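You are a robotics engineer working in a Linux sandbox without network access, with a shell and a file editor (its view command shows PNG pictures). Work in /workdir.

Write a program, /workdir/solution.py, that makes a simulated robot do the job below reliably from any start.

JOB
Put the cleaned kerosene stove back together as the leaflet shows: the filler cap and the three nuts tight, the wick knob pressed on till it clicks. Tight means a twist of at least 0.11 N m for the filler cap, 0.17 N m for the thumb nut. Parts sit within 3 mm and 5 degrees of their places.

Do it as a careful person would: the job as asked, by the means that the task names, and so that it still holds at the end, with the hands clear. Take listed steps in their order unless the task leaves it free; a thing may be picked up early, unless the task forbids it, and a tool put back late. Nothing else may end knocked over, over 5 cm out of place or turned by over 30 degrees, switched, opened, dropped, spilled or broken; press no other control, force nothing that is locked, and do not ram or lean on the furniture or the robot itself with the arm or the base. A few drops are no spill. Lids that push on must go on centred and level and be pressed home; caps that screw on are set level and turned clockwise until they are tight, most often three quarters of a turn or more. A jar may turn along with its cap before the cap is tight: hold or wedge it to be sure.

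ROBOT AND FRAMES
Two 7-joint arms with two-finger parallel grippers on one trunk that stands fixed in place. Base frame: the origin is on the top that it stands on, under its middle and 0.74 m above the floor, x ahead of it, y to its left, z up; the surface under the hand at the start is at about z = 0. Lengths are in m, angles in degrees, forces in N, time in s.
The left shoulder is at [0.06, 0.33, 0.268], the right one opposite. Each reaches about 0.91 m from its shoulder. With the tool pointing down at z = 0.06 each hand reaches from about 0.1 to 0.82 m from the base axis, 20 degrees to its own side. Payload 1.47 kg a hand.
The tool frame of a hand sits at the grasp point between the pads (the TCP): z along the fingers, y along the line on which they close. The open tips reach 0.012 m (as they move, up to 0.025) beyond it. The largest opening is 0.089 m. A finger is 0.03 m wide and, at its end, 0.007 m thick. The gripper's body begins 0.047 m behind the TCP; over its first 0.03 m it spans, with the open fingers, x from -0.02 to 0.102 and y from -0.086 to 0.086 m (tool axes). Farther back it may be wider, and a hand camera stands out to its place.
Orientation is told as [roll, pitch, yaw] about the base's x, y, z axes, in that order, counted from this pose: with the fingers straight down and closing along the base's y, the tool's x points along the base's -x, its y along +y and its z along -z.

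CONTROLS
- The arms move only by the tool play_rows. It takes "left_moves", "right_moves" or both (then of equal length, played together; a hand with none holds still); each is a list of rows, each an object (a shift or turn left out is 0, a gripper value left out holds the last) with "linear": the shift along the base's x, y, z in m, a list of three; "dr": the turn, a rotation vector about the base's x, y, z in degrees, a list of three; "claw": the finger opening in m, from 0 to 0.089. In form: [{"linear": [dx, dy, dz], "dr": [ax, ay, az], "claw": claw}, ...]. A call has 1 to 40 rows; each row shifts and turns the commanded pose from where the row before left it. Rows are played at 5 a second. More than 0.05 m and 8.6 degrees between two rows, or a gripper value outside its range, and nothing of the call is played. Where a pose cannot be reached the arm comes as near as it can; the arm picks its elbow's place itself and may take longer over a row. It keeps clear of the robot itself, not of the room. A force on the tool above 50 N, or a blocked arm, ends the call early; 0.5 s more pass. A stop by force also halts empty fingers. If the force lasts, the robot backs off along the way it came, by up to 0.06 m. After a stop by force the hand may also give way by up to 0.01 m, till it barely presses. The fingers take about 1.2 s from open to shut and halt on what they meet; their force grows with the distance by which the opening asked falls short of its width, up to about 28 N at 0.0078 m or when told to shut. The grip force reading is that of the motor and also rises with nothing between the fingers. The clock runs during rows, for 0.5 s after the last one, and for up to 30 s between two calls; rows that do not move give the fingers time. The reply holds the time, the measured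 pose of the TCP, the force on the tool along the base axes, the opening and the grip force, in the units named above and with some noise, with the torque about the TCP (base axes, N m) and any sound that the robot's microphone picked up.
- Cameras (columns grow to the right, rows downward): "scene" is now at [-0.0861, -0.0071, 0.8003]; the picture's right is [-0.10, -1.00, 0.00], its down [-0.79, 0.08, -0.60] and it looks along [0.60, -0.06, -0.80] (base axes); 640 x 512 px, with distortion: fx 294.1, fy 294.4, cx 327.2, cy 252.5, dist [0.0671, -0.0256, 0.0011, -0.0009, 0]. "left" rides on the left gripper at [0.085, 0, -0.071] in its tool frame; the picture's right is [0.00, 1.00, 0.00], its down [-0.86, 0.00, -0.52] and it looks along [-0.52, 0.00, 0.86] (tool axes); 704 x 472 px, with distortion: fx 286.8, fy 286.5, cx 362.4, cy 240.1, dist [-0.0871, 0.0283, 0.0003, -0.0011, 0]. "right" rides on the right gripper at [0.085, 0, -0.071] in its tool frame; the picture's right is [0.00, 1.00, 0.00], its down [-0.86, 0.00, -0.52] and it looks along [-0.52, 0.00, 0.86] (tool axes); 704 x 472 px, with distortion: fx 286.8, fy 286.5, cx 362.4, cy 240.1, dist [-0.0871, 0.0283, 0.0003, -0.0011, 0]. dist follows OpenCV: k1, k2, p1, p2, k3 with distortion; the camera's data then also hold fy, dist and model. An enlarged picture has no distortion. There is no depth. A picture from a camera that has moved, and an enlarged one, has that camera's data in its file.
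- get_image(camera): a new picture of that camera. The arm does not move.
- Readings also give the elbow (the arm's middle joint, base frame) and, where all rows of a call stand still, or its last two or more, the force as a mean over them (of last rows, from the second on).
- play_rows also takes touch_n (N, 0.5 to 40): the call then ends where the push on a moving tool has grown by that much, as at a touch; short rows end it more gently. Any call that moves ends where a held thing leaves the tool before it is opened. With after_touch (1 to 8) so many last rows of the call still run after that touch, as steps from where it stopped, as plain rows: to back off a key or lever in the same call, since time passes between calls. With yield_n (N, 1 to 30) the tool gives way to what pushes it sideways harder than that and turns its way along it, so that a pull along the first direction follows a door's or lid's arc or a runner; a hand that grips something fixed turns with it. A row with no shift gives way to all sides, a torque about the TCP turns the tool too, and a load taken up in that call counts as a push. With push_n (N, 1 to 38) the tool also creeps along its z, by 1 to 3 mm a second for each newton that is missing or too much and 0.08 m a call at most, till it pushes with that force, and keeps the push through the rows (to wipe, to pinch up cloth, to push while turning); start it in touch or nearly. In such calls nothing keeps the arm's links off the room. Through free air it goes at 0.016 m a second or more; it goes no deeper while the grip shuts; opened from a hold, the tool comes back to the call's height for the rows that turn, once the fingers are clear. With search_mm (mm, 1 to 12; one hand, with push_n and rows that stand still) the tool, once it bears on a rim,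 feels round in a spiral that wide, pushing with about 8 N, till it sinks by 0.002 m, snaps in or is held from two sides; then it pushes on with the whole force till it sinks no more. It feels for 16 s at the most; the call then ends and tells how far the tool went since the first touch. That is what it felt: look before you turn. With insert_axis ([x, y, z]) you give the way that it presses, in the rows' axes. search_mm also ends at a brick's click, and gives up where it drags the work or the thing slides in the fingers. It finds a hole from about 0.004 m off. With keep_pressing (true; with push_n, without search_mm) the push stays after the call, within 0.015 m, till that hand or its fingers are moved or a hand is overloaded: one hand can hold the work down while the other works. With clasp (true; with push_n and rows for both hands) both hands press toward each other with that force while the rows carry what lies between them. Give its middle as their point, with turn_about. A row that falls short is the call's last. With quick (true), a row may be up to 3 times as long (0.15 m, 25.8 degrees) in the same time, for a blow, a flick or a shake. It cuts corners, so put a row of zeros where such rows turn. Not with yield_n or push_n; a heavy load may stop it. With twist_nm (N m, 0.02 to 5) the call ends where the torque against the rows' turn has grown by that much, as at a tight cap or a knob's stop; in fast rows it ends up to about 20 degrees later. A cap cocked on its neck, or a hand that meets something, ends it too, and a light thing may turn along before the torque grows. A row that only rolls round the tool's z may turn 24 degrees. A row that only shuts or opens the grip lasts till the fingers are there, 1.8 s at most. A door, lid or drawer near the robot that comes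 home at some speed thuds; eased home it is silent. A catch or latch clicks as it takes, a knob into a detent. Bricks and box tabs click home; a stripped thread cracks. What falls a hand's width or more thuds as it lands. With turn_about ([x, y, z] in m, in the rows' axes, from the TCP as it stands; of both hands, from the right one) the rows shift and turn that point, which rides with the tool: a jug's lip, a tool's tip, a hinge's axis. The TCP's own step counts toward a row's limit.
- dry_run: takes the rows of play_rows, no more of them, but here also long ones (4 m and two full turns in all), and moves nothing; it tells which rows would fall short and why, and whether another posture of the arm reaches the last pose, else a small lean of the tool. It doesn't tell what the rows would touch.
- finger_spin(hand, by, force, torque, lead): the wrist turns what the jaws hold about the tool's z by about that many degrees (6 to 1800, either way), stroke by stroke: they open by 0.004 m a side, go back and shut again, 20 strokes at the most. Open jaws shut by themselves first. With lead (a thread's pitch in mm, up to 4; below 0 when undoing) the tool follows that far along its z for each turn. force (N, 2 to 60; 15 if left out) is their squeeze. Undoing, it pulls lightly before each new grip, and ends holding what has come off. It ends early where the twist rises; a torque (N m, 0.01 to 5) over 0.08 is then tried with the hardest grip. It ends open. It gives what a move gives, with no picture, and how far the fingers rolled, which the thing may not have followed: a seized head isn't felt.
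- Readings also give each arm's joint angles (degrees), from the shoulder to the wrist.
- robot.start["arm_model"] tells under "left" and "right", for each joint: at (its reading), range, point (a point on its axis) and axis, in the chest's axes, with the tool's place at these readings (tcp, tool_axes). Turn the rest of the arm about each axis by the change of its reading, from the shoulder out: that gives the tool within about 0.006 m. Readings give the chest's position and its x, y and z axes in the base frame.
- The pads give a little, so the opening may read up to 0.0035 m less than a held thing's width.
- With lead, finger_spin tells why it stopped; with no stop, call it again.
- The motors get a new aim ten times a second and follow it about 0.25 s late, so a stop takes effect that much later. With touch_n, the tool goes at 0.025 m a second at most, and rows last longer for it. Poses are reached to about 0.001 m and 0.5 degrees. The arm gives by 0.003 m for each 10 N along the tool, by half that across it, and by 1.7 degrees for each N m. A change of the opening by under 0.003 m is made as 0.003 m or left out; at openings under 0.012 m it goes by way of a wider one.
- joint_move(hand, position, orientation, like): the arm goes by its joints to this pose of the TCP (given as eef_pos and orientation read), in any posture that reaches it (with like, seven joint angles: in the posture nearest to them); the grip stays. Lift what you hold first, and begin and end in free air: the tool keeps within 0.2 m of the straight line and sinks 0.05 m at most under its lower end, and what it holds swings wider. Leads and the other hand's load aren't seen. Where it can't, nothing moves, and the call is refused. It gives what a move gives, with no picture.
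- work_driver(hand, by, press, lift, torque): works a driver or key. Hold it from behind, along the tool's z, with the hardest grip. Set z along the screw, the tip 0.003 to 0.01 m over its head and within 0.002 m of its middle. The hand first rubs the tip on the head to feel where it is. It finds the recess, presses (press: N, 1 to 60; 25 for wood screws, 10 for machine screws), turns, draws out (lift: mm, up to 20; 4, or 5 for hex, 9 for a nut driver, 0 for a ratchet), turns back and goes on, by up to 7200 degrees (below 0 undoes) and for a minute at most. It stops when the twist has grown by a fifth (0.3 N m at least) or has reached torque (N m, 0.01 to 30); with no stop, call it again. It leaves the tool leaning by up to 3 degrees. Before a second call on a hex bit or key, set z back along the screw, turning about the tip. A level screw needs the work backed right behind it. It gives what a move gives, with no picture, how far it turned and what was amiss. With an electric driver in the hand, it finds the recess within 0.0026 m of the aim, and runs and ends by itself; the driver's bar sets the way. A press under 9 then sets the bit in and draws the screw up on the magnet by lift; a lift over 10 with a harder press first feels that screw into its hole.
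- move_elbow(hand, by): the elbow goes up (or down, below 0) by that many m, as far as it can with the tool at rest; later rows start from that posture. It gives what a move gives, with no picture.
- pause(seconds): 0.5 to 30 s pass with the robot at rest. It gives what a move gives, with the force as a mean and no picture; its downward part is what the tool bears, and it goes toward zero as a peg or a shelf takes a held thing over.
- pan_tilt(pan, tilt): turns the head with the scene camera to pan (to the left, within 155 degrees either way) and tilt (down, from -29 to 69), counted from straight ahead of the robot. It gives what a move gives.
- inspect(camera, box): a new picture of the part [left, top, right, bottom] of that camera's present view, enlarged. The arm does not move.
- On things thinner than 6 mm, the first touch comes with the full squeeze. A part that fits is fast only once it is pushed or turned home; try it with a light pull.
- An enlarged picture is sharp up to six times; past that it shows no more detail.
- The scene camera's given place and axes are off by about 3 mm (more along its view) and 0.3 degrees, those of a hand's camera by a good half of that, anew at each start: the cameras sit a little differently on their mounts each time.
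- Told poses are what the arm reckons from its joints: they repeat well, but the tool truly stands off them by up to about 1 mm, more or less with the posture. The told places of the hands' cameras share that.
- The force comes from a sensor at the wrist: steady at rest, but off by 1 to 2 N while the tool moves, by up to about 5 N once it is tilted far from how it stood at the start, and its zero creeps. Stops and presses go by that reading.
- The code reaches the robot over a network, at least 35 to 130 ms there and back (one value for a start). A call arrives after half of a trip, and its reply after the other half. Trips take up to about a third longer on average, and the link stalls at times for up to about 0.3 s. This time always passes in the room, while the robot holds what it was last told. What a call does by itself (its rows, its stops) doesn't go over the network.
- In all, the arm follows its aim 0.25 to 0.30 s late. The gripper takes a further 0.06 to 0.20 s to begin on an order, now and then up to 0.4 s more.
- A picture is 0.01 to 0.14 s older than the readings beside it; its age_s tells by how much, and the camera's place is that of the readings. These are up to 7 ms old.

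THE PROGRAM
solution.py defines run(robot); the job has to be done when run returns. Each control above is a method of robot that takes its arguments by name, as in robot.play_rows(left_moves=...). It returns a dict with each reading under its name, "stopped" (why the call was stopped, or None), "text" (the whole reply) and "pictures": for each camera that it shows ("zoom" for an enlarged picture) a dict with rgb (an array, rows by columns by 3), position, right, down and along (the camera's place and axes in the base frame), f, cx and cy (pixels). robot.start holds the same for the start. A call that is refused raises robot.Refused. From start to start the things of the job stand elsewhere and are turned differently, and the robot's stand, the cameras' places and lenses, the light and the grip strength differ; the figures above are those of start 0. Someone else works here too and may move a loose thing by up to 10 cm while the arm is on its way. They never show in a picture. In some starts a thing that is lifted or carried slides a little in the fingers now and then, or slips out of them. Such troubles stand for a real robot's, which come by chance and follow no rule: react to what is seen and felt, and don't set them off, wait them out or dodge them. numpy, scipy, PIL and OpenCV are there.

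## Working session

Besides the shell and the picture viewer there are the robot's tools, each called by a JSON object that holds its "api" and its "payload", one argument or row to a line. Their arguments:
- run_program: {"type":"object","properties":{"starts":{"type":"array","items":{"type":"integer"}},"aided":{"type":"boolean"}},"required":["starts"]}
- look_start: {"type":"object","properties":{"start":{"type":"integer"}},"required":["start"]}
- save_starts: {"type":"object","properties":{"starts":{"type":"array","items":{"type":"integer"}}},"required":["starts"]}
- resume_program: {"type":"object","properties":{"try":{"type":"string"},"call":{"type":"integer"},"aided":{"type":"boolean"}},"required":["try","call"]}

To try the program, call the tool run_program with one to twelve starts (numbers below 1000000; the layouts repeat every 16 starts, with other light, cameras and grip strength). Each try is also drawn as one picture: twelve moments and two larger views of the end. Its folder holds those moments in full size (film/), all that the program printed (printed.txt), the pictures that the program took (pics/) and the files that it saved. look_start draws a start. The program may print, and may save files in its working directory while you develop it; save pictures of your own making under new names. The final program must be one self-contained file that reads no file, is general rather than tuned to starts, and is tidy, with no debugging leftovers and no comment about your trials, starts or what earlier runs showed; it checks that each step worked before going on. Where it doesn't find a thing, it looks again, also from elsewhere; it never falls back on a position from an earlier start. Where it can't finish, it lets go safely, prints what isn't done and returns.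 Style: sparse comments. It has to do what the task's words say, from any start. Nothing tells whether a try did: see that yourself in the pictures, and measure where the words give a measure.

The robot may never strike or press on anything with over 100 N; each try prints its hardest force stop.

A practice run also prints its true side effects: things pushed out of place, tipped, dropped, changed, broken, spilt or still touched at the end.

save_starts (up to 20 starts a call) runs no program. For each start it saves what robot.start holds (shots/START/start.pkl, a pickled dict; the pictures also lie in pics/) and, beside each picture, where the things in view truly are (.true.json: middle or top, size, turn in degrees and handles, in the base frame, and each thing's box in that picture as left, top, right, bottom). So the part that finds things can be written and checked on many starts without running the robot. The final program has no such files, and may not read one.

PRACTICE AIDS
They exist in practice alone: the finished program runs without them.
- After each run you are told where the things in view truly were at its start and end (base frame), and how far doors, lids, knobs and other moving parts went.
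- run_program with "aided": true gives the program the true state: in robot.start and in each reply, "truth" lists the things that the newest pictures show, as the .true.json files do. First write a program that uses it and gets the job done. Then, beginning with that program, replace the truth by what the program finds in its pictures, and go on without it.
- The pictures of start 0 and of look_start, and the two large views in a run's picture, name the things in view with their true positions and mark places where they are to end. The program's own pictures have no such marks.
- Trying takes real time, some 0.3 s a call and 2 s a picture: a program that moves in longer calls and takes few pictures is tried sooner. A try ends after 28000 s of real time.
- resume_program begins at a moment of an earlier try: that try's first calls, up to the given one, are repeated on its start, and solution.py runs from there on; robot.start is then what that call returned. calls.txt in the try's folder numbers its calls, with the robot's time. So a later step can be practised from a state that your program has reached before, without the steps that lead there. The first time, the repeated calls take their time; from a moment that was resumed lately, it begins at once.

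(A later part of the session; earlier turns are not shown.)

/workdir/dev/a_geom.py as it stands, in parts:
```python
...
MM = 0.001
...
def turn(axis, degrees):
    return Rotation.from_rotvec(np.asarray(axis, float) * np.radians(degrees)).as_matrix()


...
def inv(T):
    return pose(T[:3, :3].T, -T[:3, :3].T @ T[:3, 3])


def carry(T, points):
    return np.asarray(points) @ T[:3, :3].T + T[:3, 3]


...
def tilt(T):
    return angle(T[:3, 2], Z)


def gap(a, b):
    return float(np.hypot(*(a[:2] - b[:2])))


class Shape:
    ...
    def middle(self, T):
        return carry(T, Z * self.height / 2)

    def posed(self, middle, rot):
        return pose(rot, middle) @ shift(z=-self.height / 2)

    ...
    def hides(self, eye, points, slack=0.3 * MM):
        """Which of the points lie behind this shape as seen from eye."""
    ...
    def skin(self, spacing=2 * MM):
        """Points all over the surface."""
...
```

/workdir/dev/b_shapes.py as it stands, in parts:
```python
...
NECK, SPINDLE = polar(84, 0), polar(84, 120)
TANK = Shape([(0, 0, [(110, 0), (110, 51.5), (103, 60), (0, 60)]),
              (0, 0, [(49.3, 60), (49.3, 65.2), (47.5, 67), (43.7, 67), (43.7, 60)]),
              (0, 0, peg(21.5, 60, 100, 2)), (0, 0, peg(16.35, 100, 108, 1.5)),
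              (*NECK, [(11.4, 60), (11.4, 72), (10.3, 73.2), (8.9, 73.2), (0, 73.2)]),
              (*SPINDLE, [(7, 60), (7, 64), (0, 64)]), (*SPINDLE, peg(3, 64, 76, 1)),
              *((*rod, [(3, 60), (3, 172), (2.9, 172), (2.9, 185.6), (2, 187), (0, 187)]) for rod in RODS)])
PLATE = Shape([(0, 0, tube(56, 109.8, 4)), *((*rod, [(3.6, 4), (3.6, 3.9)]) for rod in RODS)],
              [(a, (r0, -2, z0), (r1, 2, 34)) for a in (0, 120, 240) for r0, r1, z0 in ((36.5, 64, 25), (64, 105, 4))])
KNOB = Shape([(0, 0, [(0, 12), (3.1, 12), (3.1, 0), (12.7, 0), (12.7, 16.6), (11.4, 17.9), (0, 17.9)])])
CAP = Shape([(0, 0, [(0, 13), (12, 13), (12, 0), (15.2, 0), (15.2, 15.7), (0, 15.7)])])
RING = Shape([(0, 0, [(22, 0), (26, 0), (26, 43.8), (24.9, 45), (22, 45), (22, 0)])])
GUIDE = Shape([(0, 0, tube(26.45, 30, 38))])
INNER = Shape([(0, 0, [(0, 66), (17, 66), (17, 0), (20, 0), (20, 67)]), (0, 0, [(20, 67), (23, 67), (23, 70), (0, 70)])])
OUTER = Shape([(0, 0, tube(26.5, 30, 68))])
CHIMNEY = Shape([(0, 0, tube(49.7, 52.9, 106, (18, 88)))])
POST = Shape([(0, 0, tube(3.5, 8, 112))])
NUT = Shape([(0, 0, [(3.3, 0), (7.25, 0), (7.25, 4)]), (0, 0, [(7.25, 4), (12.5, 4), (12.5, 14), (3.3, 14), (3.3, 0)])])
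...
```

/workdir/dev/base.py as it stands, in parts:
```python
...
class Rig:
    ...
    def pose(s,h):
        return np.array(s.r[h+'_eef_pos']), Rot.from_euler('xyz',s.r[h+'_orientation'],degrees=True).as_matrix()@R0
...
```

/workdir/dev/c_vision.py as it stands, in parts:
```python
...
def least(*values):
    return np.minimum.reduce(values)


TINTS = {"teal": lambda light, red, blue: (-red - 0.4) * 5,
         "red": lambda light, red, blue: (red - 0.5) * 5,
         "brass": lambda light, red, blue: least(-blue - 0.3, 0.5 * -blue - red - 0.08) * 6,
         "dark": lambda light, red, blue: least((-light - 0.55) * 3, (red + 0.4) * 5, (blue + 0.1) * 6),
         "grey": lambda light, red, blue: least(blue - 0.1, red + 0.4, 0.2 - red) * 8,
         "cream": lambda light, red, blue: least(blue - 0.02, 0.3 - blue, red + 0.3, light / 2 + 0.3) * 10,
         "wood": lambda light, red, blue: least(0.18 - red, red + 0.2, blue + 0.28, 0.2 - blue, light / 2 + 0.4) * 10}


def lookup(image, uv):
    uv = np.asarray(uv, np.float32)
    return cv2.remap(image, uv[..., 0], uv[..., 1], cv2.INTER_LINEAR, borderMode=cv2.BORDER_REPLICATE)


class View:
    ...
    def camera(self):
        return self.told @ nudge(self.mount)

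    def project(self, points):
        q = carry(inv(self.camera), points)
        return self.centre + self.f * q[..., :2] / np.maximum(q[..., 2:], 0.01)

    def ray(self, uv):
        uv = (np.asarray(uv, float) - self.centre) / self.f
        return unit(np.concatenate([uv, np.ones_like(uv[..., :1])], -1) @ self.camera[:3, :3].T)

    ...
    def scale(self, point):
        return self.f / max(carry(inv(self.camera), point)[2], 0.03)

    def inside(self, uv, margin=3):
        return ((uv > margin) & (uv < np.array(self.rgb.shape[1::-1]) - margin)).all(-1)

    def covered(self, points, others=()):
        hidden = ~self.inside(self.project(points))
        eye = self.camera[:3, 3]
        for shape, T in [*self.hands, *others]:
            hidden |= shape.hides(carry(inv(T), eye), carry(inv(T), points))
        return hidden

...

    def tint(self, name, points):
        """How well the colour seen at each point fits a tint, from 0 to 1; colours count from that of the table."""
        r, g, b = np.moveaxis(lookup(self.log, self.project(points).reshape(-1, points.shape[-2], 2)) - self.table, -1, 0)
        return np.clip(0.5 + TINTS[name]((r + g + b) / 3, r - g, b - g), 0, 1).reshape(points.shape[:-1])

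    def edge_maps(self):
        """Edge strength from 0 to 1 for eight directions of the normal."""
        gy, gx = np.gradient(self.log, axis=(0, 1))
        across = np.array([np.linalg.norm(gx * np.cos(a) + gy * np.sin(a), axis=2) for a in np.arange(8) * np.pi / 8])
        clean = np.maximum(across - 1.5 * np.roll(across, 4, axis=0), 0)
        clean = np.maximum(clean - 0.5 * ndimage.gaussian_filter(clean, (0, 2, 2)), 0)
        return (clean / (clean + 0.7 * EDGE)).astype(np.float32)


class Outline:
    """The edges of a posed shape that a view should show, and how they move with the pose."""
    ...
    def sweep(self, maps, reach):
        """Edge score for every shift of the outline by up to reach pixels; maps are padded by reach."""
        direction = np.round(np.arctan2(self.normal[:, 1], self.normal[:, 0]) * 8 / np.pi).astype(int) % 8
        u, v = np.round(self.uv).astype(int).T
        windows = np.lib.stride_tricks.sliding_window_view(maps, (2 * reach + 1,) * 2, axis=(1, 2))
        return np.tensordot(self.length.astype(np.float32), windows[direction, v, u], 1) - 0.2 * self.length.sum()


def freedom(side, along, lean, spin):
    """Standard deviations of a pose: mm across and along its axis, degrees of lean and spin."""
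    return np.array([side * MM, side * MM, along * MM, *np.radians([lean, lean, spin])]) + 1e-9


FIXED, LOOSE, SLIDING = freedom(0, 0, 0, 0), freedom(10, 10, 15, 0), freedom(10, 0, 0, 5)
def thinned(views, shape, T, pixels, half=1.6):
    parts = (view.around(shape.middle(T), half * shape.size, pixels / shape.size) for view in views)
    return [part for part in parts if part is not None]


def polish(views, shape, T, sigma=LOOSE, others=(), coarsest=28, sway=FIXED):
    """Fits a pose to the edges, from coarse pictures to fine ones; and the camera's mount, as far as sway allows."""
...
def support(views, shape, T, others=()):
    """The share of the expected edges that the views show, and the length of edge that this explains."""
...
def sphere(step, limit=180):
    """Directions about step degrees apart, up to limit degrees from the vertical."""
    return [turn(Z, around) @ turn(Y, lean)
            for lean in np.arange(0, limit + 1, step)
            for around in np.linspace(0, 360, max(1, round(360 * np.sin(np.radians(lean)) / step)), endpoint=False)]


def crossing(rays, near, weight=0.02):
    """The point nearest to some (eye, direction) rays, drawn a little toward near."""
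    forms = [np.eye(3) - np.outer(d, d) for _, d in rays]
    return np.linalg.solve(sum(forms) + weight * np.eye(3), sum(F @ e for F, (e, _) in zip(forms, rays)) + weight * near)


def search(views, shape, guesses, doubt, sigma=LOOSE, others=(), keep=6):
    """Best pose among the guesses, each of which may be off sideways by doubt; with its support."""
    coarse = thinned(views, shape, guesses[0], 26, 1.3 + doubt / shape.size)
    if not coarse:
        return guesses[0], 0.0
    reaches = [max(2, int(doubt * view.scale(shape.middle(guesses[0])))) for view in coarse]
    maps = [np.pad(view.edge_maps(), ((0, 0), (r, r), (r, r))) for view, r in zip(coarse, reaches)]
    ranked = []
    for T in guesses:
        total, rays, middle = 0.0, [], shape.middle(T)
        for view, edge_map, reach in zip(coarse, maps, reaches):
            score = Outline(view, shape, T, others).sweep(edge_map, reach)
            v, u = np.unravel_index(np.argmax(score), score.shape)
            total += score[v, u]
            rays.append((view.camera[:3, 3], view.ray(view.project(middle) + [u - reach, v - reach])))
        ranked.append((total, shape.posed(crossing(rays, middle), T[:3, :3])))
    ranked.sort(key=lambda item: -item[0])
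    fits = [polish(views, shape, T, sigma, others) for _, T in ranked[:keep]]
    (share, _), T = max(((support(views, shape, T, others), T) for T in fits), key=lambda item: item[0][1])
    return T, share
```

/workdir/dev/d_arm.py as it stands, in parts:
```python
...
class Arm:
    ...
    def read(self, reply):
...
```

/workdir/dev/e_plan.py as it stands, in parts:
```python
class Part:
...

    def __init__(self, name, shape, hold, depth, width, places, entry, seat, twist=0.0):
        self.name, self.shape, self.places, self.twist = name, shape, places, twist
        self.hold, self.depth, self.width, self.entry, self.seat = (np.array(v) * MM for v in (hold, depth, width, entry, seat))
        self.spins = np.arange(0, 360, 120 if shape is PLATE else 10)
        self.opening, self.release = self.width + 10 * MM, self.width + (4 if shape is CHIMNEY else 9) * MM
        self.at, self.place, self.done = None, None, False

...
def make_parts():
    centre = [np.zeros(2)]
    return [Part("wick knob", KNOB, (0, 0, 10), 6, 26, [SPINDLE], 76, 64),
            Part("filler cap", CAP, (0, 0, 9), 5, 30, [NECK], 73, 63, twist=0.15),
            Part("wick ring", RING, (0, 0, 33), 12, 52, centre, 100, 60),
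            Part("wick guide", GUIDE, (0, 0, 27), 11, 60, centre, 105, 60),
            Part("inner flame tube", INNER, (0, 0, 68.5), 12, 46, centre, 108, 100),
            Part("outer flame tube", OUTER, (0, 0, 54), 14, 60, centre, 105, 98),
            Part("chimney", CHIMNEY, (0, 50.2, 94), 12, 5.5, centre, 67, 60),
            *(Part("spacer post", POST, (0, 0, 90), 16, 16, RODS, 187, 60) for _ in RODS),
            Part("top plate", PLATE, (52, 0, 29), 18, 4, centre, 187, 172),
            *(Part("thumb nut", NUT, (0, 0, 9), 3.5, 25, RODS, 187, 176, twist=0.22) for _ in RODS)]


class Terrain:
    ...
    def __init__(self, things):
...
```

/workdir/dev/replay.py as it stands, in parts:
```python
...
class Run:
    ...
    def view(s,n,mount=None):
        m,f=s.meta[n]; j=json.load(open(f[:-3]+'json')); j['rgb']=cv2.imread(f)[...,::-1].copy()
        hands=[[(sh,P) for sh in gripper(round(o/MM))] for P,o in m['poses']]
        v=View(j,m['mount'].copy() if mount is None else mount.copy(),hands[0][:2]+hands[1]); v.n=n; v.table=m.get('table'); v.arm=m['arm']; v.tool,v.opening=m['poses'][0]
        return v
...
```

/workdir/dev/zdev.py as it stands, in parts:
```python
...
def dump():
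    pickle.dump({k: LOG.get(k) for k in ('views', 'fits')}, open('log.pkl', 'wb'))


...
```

View /workdir/pics/a.png

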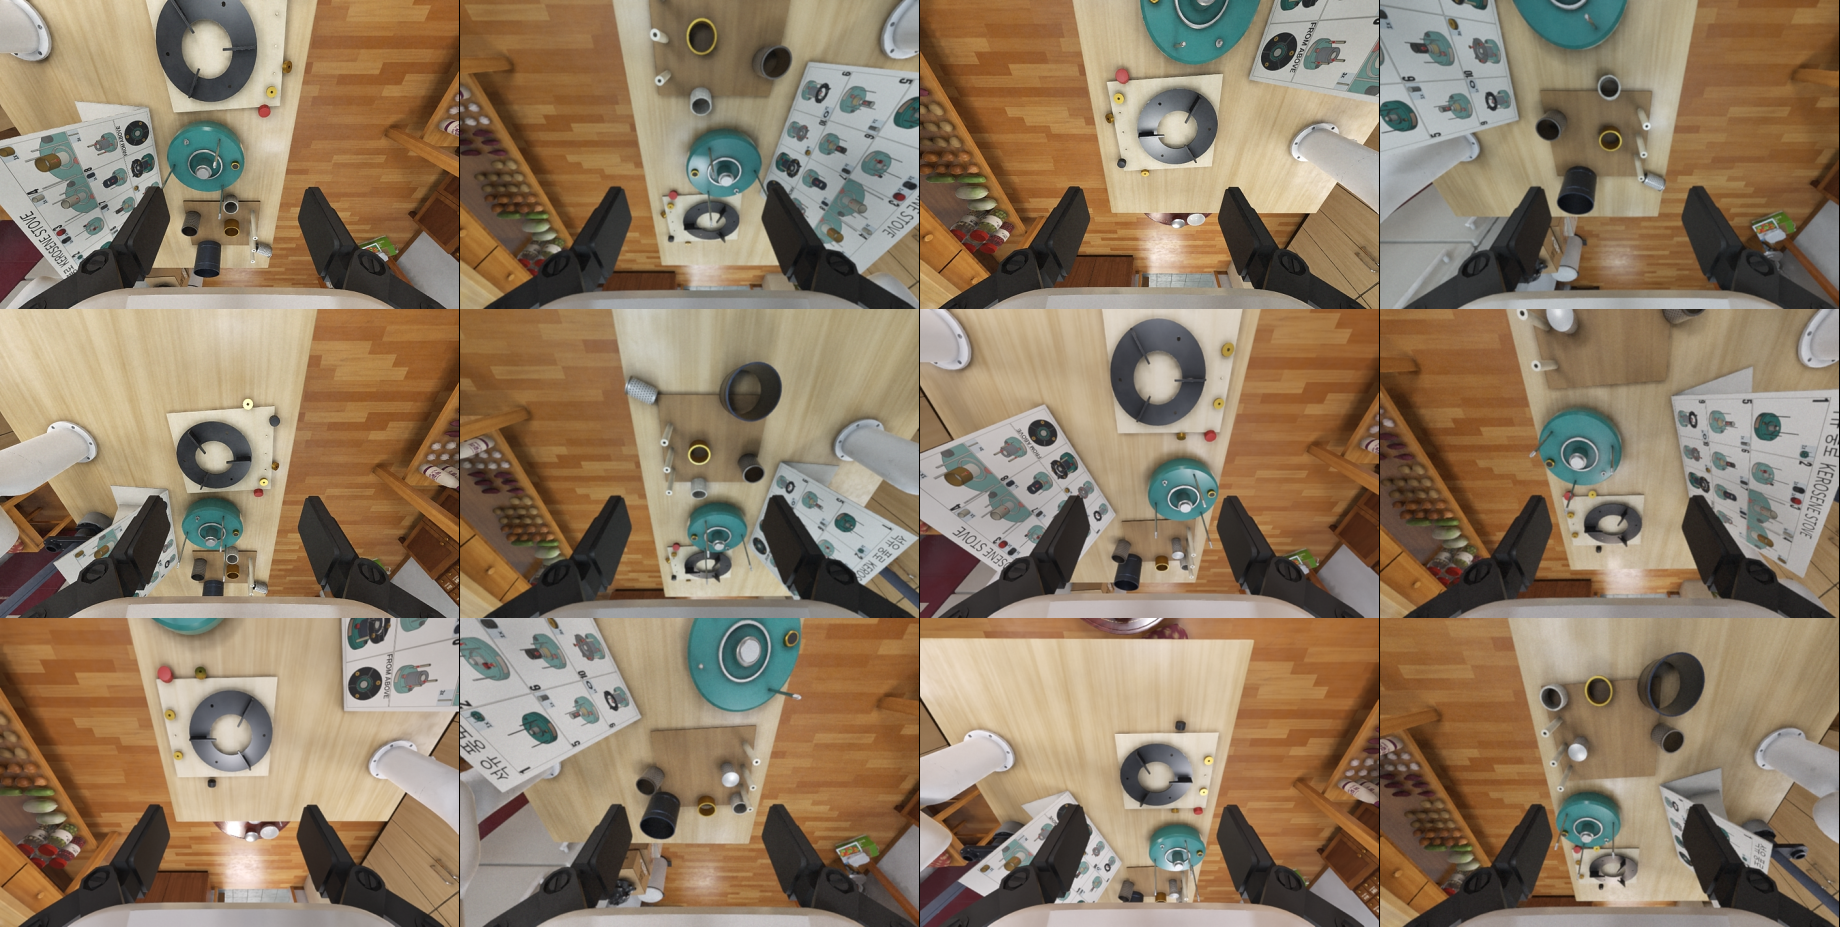

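```bash
cd /workdir/dev; cat > det.py <<'EOF'
exec(open('/workdir/dev/replay.py').read().split("if __name__")[0])
CELL=4*MM
GRID=np.stack(np.meshgrid(np.arange(0.2,0.76,CELL),np.arange(-0.68,0.68,CELL),[0],indexing='ij'),-1)[:,:,0]
def table_colour(view):
    uv=view.project(GRID[25:110]); col=lookup(view.log,uv)[view.inside(uv)]
    r,g,b=col.T; col=col[(r-g>0.02)&(r-g<0.25)&(g-b>0.08)]
    return np.median(col[col.mean(1)>np.percentile(col.mean(1),40)],0)
STARTS=(16,17,19,21,22,23,25,27,28,31)
def load(s):
    R=Run(f'016_start{s}'); W={t:R.view(n) for t,n in R.log['tags'][:6]}
    for v in W.values(): v.table=table_colour(v)
    parts=make_parts(); items=[]
    tr=[t for t in R.log['truth'] if any(p.name in t['name'] for p in parts)]
    for t,(name,n) in zip(tr,R.log['tags'][6:]):
        z=R.view(n); z.table=W[(z.arm,0.445)].table
        items.append((next(p for p in parts if p.name in name),t,z))
    return R,W,items
EOF
cat > t5.py <<'EOF'
exec(open('/workdir/dev/det.py').read())
import collections
out=[]; rng=np.random.default_rng(0)
for s in STARTS[int(sys.argv[1])::2]:
    R,W,items=load(s); line=[]
    for p,t,z in items:
        c=np.array(t['centre']); views=[z,W[(z.arm,0.185)]]
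        t0=time.time()
        if p.shape is PLATE: rots=[turn(Z,a) for a in range(0,120,6)]
        else: rots=sphere(15,90)
        g=c+rng.normal(0,1,3)*[0.003,0.003,0.002]*(1+p.shape.size/0.04)
        T,sh=search(views,p.shape,[p.shape.posed(g,r) for r in rots],0.008+0.2*p.shape.size,freedom(10,10,15,10*(p.shape is PLATE)))
        e=(p.shape.middle(T)-c)*1e3
        pts=p.shape.skin(p.shape.size/6); cols=[]
        for v in views:
            q=carry(T,pts[~p.shape.hides(carry(inv(T),v.camera[:3,3]),pts)]); q=q[~v.covered(q)]
            r,gg,b=(lookup(v.log,v.project(q)[None])[0]-v.table).T; cols.append(np.c_[(r+gg+b)/3,r-gg,b-gg])
        out.append((s,p.name,T,e,sh,np.vstack(cols)))
        bad=np.linalg.norm(e)>4.5 or abs(tilt(T)-t['tilt'])>4
        line.append(f"{p.name[-4:]}:{sh:.2f}"+(f"!e{e.round()}t{tilt(T):.0f}/{t['tilt']}" if bad else ''))
    print(s,len(items),' '.join(line),f'{time.time()-t0:.1f}s',flush=True)
pickle.dump(out,open(f't5_{sys.argv[1]}.pkl','wb'))
EOF
export OMP_NUM_THREADS=1 OPENBLAS_NUM_THREADS=1; (python3 t5.py 0 > o0 2>&1 & python3 t5.py 1 > o1 2>&1; wait); cat o0 o1; python3 - <<'EOF'
import pickle,numpy as np,collections
np.set_printoptions(precision=2,suppress=True,linewidth=200)
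d=collections.defaultdict(list)
for k in (0,1):
    for s,n,T,e,sh,c in pickle.load(open(f't5_{k}.pkl','rb')): d[n].append(c)
for n,c in d.items():
    m=np.array([np.median(x,0) for x in c]); a=np.vstack(c)
    print(n,'L',np.percentile(a[:,0],[10,50,90]),'R',np.percentile(a[:,1],[10,50,90]),'B',np.percentile(a[:,2],[10,50,90]),'med range',m.min(0),m.max(0))
EOF
```

```text
16 14 ring:0.74 uide:0.80 tube:0.65 tube:0.73 mney:0.79 late:0.73 post:0.84 post:0.86 post:0.80  cap:0.78 knob:0.82!e[-1. -0.  2.]t5/0  nut:0.85  nut:0.87!e[-0.  0.  3.]t12/17  nut:0.89 0.8s
19 14 ring:0.70 uide:0.84 tube:0.69!e[-3.  2.  6.]t87/87 tube:0.75 mney:0.83 late:0.69 post:0.80 post:0.61 post:0.78  cap:0.71!e[-1.  1. -3.]t12/0 knob:0.75!e[-2. -2.  4.]t1/0  nut:0.65!e[-2. -2.  5.]t39/39  nut:0.73!e[-1. -1.  5.]t2/0  nut:0.73!e[ 1. -2.  5.]t1/0 0.8s
22 14 ring:0.61!e[-2. -1. -7.]t0/0 uide:0.69!e[-3. -1. -6.]t1/0 tube:0.60!e[-3. -1. -9.]t1/0 tube:0.50!e[ 1. -2. -6.]t1/0 mney:0.62!e[-2. -2. -5.]t1/0 late:0.75 post:0.57!e[-1. -0. -6.]t1/0 post:0.61!e[-1.  0. -7.]t1/0 post:0.48  cap:0.81!e[-1.  1.  5.]t5/0 knob:0.80!e[-2. -1.  4.]t3/0  nut:0.89!e[-2.  0.  5.]t1/0  nut:0.89!e[-2. -1.  5.]t1/0  nut:0.88!e[-2. -0.  5.]t0/0 0.8s
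25 14 ring:0.65!e[0. 2. 5.]t1/0 uide:0.69!e[-1.  2.  6.]t13/13 tube:0.62!e[-1.  4.  1.]t7/0 tube:0.53 mney:0.70!e[1. 1. 5.]t7/6 late:0.69 post:0.72!e[-0.  3.  8.]t1/0 post:0.76!e[-0.  3.  4.]t0/0 post:0.55!e[-0.  3.  9.]t1/0  cap:0.80 knob:0.76  nut:0.84  nut:0.83  nut:0.74 0.7s
28 14 ring:0.50 uide:0.76 tube:0.70!e[ 1.  1. -4.]t2/0 tube:0.66 mney:0.73 late:0.59 post:0.72 post:0.68 post:0.63  cap:0.59 knob:0.56!e[1. 1. 1.]t32/86  nut:0.66  nut:0.64!e[1. 4. 2.]t43/39  nut:0.72 0.8s
17 14 ring:0.62!e[ 2.  2. -4.]t1/0 uide:0.79 tube:0.71 tube:0.60 mney:0.77 late:0.79 post:0.76 post:0.74 post:0.73  cap:0.71 knob:0.71  nut:0.79  nut:0.84  nut:0.81 0.8s
21 14 ring:0.66 uide:0.58!e[-2.  1.  1.]t14/9 tube:0.58 tube:0.70 mney:0.71 late:0.66!e[-1.  1.  5.]t6/5 post:0.64 post:0.71 post:0.53  cap:0.82!e[0. 4. 7.]t3/0 knob:0.85!e[-4. -0.  7.]t2/0  nut:0.83!e[2. 2. 7.]t1/0  nut:0.81!e[-2.  2.  7.]t2/0  nut:0.82!e[-0.  5.  7.]t18/17 0.8s
23 14 ring:0.65 uide:0.84 tube:0.77 tube:0.80 mney:0.78 late:0.69!e[-0.  1. -6.]t8/8 post:0.81 post:0.83 post:0.79  cap:0.75!e[ 1. -2. -7.]t2/0 knob:0.67!e[ 2. -0. -7.]t3/0  nut:0.72!e[ 1. -3. -7.]t41/41  nut:0.77!e[ 2. -1. -7.]t2/0  nut:0.73!e[ 2. -0. -6.]t2/0 0.8s
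27 14 ring:0.62 uide:0.74 tube:0.76 tube:0.72 mney:0.74 late:0.53!e[-2.  0. -8.]t4/0 post:0.68 post:0.52 post:0.77  cap:0.48!e[ 2. -1. -4.]t21/21 knob:0.53!e[ 4.  0. -5.]t34/31  nut:0.60!e[ 2. -1. -1.]t26/0  nut:0.44!e[ 3.  3. -5.]t13/16  nut:0.46!e[ 5.  1. -5.]t26/16 0.7s
31 14 ring:0.48 uide:0.75 tube:0.60 tube:0.70 mney:0.71 late:0.71 post:0.79 post:0.76 post:0.70  cap:0.63!e[ 1. -2. -5.]t18/21 knob:0.68!e[ 2. -1. -3.]t7/0  nut:0.75  nut:0.82!e[ 1. -3. -4.]t2/0  nut:0.74!e[ 1. -2. -4.]t4/0 0.7s
wick ring L [-0.75 -0.18  0.07] R [-0.09 -0.05 -0.  ] B [0.05 0.11 0.15] med range [-0.25 -0.09  0.09] [-0.05 -0.04  0.16]
wick guide L [-1.05 -0.61 -0.06] R [0.01 0.1  0.27] B [-0.52 -0.28 -0.07] med range [-0.77  0.05 -0.34] [-0.44  0.13 -0.22]
inner flame tube L [-0.69 -0.27  0.16] R [-0.1  -0.02  0.06] B [-0.04  0.09  0.18] med range [-0.35 -0.06  0.04] [-0.13  0.    0.13]
outer flame tube L [-1.27 -0.67 -0.28] R [-0.04  0.02  0.08] B [-0.05  0.04  0.12] med range [-0.76 -0.02  0.01] [-0.52  0.05  0.06]
chimney L [-1.25 -0.87 -0.43] R [-0.11 -0.03  0.05] B [-0.03  0.1   0.26] med range [-0.94 -0.08  0.07] [-0.83 -0.01  0.16]
top plate L [-0.99 -0.52 -0.12] R [-0.11 -0.07 -0.02] B [0.06 0.14 0.22] med range [-0.69 -0.08  0.11] [-0.39 -0.05  0.17]
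spacer post L [-0.45 -0.08  0.19] R [-0.07 -0.02  0.03] B [-0.02  0.05  0.12] med range [-0.16 -0.06  0.03] [ 0.13 -0.01  0.08]
filler cap L [-0.73 -0.46 -0.21] R [0.14 0.45 0.68] B [0.01 0.08 0.16] med range [-0.54  0.35  0.01] [-0.37  0.58  0.11]
wick knob L [-0.95 -0.65 -0.29] R [-0.1  -0.04  0.01] B [0.   0.08 0.21] med range [-0.81 -0.06  0.04] [-0.54  0.01  0.1 ]
thumb nut L [-0.72 -0.29  0.04] R [-0.01  0.05  0.17] B [-0.53 -0.3  -0.06] med range [-0.73  0.01 -0.44] [ 0.09  0.17 -0.1 ]
```

```bash
cd /workdir/dev; python3 - <<'EOF'
s=open('c_vision.py').read()
a=s.index('TINTS = {'); b=s.index('def lookup')
s=s[:a]+'''TINTS = {"teal": lambda light, red, blue: (-red - 0.4) * 5,
         "red": lambda light, red, blue: least(red - 0.25, blue + 0.12) * 6,
         "brass": lambda light, red, blue: least(-blue - 0.17, 0.5 * -blue - red + 0.03) * 8,
         "dark": lambda light, red, blue: least((-light - 0.35) * 4, (red + 0.3) * 8, (0.12 - red) * 10, (blue + 0.04) * 10),
         "pale": lambda light, red, blue: least((light + 0.6) * 4, (red + 0.3) * 8, (0.08 - red) * 10, blue * 15),
         "paper": lambda light, red, blue: (blue - 0.1) * 10}


'''+s[b:]
a=s.index('    def tint(self'); b=s.index('    def edge_maps')
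s=s[:a]+'''    def tint(self, name):
        """How well each pixel fits a tint, from 0 to 1; colours count from that of the table."""
        r, g, b = np.moveaxis(self.log - self.table, -1, 0)
        return np.clip(0.5 + TINTS[name]((r + g + b) / 3, r - g, b - g), 0, 1).astype(np.float32)

'''+s[b:]
a=s.index('def search(')
s=s[:a]+'''def rank(views, shape, guesses, doubt, others=(), tint=None):
    """The guesses, each moved sideways by up to doubt onto the edges (those beside the tint), the best first."""
    middles = np.array([shape.middle(T) for T in guesses])
    centre = middles.mean(0)
    spread = np.linalg.norm(middles - centre, axis=1).max()
    coarse = thinned(views, shape, shape.posed(centre, np.eye(3)), 26, 1.3 + (doubt + spread) / shape.size)
    reaches = [max(2, int(doubt * view.scale(centre))) for view in coarse]
    maps = [view.edge_maps() * (cv2.dilate(view.tint(tint), np.ones((5, 5))) if tint else 1) for view in coarse]
    maps = [np.pad(edge_map, ((0, 0), (r, r), (r, r))) for edge_map, r in zip(maps, reaches)]
    ranked = []
    for T, middle in zip(guesses, middles):
        total, rays = 0.0, []
        for view, edge_map, reach in zip(coarse, maps, reaches):
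            score = Outline(view, shape, T, others).sweep(edge_map, reach)
            v, u = np.unravel_index(np.argmax(score), score.shape)
            if score[v, u] > 0:
                total += score[v, u] * view.f / view.scale(middle)
                rays.append((view.camera[:3, 3], view.ray(view.project(middle) + [u - reach, v - reach])))
        ranked.append((total, shape.posed(crossing(rays, middle), T[:3, :3])))
    return sorted(ranked, key=lambda item: -item[0])


def search(views, shape, guesses, doubt, sigma=LOOSE, others=(), keep=6):
    """The best pose that can be had from the guesses, with its support."""
    fits = [polish(views, shape, T, sigma, others) for _, T in rank(views, shape, guesses, doubt, others)[:keep]]
    (share, _), T = max(((support(views, shape, T, others), T) for T in fits), key=lambda item: item[0][1])
    return T, share


def colour_share(views, shape, T, tint, others=()):
    """How much of the visible surface has the tint."""
    skin, values = shape.skin(shape.size / 6), [np.zeros(1)]
    for view in thinned(views, shape, T, 40):
        points = carry(T, skin[~shape.hides(carry(inv(T), view.camera[:3, 3]), skin)])
        points = points[~view.covered(points, others)]
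        if len(points):
            values.append(lookup(view.tint(tint), view.project(points)[None])[0])
    return np.concatenate(values).mean()
'''
open('c_vision.py','w').write(s)
s=open('e_plan.py').read()
s=s.replace("def __init__(self, name, shape, hold,","def __init__(self, name, shape, tint, hold,").replace("self.name, self.shape, self.places, self.twist = name, shape, places, twist","self.name, self.shape, self.tint, self.places, self.twist = name, shape, tint, places, twist")
for k,t in dict(KNOB='dark',CAP='red',RING='pale',GUIDE='brass',INNER='pale',OUTER='dark',CHIMNEY='dark',POST='pale',PLATE='dark',NUT='brass').items():
    s=s.replace(f'", {k}, (',f'", {k}, "{t}", (')
s=s.replace("[NECK], 73, 63","[NECK], 73, 62")
open('e_plan.py','w').write(s)
EOF
cat >> det.py <<'EOF'
def true_tank(R):
    t=[t for t in R.log['truth'] if 'tank' in t['name']][0]
    return pose(turn(Z,t['yaw']-90),(*t['centre'][:2],0))
def calibrated(s):
    R,W,items=load(s); T=true_tank(R)
    for arm in ('left','right'):
        vs=[v for k,v in W.items() if k[0]==arm]; m=np.zeros(6)
        for v in vs+[z for _,_,z in items if z.arm==arm]: v.mount=m
        polish(vs,TANK,T,freedom(0.3,0,0,1),coarsest=40,sway=freedom(4,4,0.2,0.2))
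    return R,W,items,T
EOF
cat > t6.py <<'EOF'
exec(open('/workdir/dev/det.py').read())
for s in STARTS[int(sys.argv[1])::2]:
    R,W,items,tank=calibrated(s); line=[]; t0=time.time()
    done=set()
    for p,t,z in items:
        if (p.name,z.arm) in done: continue
        done.add((p.name,z.arm))
        side=1 if z.arm=='left' else -1
        views=[W[(z.arm,0.445)],W[(z.arm,0.185)]]
        step=0.04
        cells=[np.array([x,y*side,p.shape.height/2+0.005]) for x in np.arange(0.3,0.74,step) for y in np.arange(0.02,0.64,step)]
        rk=rank(views,p.shape,[p.shape.posed(c,np.eye(3)) for c in cells],step*0.55,[(TANK,tank)],p.tint)
        seeds=[]
        for sc,T in rk:
            if all(gap(T[:3,3],U[:3,3])>max(p.shape.radius,0.02) for _,U in seeds): seeds.append((sc,T))
            if len(seeds)>=15: break
        res=[]
        for q,u,_ in items:
            if q.name==p.name:
                d=[np.linalg.norm(p.shape.middle(T)-u['centre']) for _,T in seeds]
                k=next((i for i,x in enumerate(d) if x<0.012+0.25*p.shape.size),-1); res.append(f'{k}({d[k]*1e3:.0f})' if k>=0 else 'X')
        line.append(p.name.split()[0 if 'tube' in p.name else -1]+':'+','.join(res))
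    print(s,' '.join(line),f'{time.time()-t0:.0f}s',flush=True)
EOF
export OMP_NUM_THREADS=1 OPENBLAS_NUM_THREADS=1; (python3 t6.py 0 > o0 2>&1 & python3 t6.py 1 > o1 2>&1; wait); cat o0 o1
```

```text
16 ring:1(5) guide:0(1) inner:X outer:0(1) chimney:0(9) plate:0(12) post:0(1),1(2),2(4) cap:0(2) knob:0(1) nut:1(4),2(11),0(2) 14s
19 ring:0(8) guide:0(2) inner:2(12) outer:0(1) chimney:0(6) plate:0(4) post:0(4),1(1),2(1) cap:0(2) knob:0(3) nut:2(4),1(2),0(2) 15s
22 ring:0(2) guide:0(4) inner:0(4) outer:0(3) chimney:0(3) plate:0(5) post:0(6),1(4),2(3) cap:0(2) knob:0(1) nut:2(2),1(1),0(1) 14s
25 ring:0(4) guide:0(13) inner:0(5) outer:0(8) chimney:0(7) plate:0(9) post:0(4),1(7),2(10) cap:0(1) knob:0(1) nut:2(2),1(2),0(1) 15s
28 ring:2(4) guide:0(3) inner:0(6) outer:0(6) chimney:0(5) plate:0(6) post:3(2),2(1),0(3) cap:0(1) knob:0(3) nut:1(2),2(7),0(1) 14s
17 ring:1(5) guide:0(2) inner:0(4) outer:0(4) chimney:0(5) plate:0(2) post:0(2),1(3),2(3) cap:0(3) knob:0(1) nut:2(7),0(1),1(3) 14s
21 ring:0(3) guide:0(3) inner:0(2) outer:0(1) chimney:0(5) plate:0(4) post:0(4),1(2),2(2) cap:0(2) knob:0(3) nut:0(1),1(2),3(7) 14s
23 ring:1(2) guide:0(3) inner:0(3) outer:0(3) chimney:0(3) plate:0(5) post:2(1),0(2),1(3) cap:0(1) knob:0(3) nut:2(5),1(1),0(3) 15s
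27 ring:1(9) guide:0(3) inner:0(2) outer:0(0) chimney:0(10) plate:0(4) post:6(3),2(4),0(1) cap:0(3) knob:0(0) nut:1(3),2(3),0(3) 15s
31 ring:1(9) guide:0(2) inner:10(13) outer:0(5) chimney:0(3) plate:0(4) post:1(2),0(1),2(2) cap:0(5) knob:0(5) nut:2(8),1(4),0(3) 15s
```

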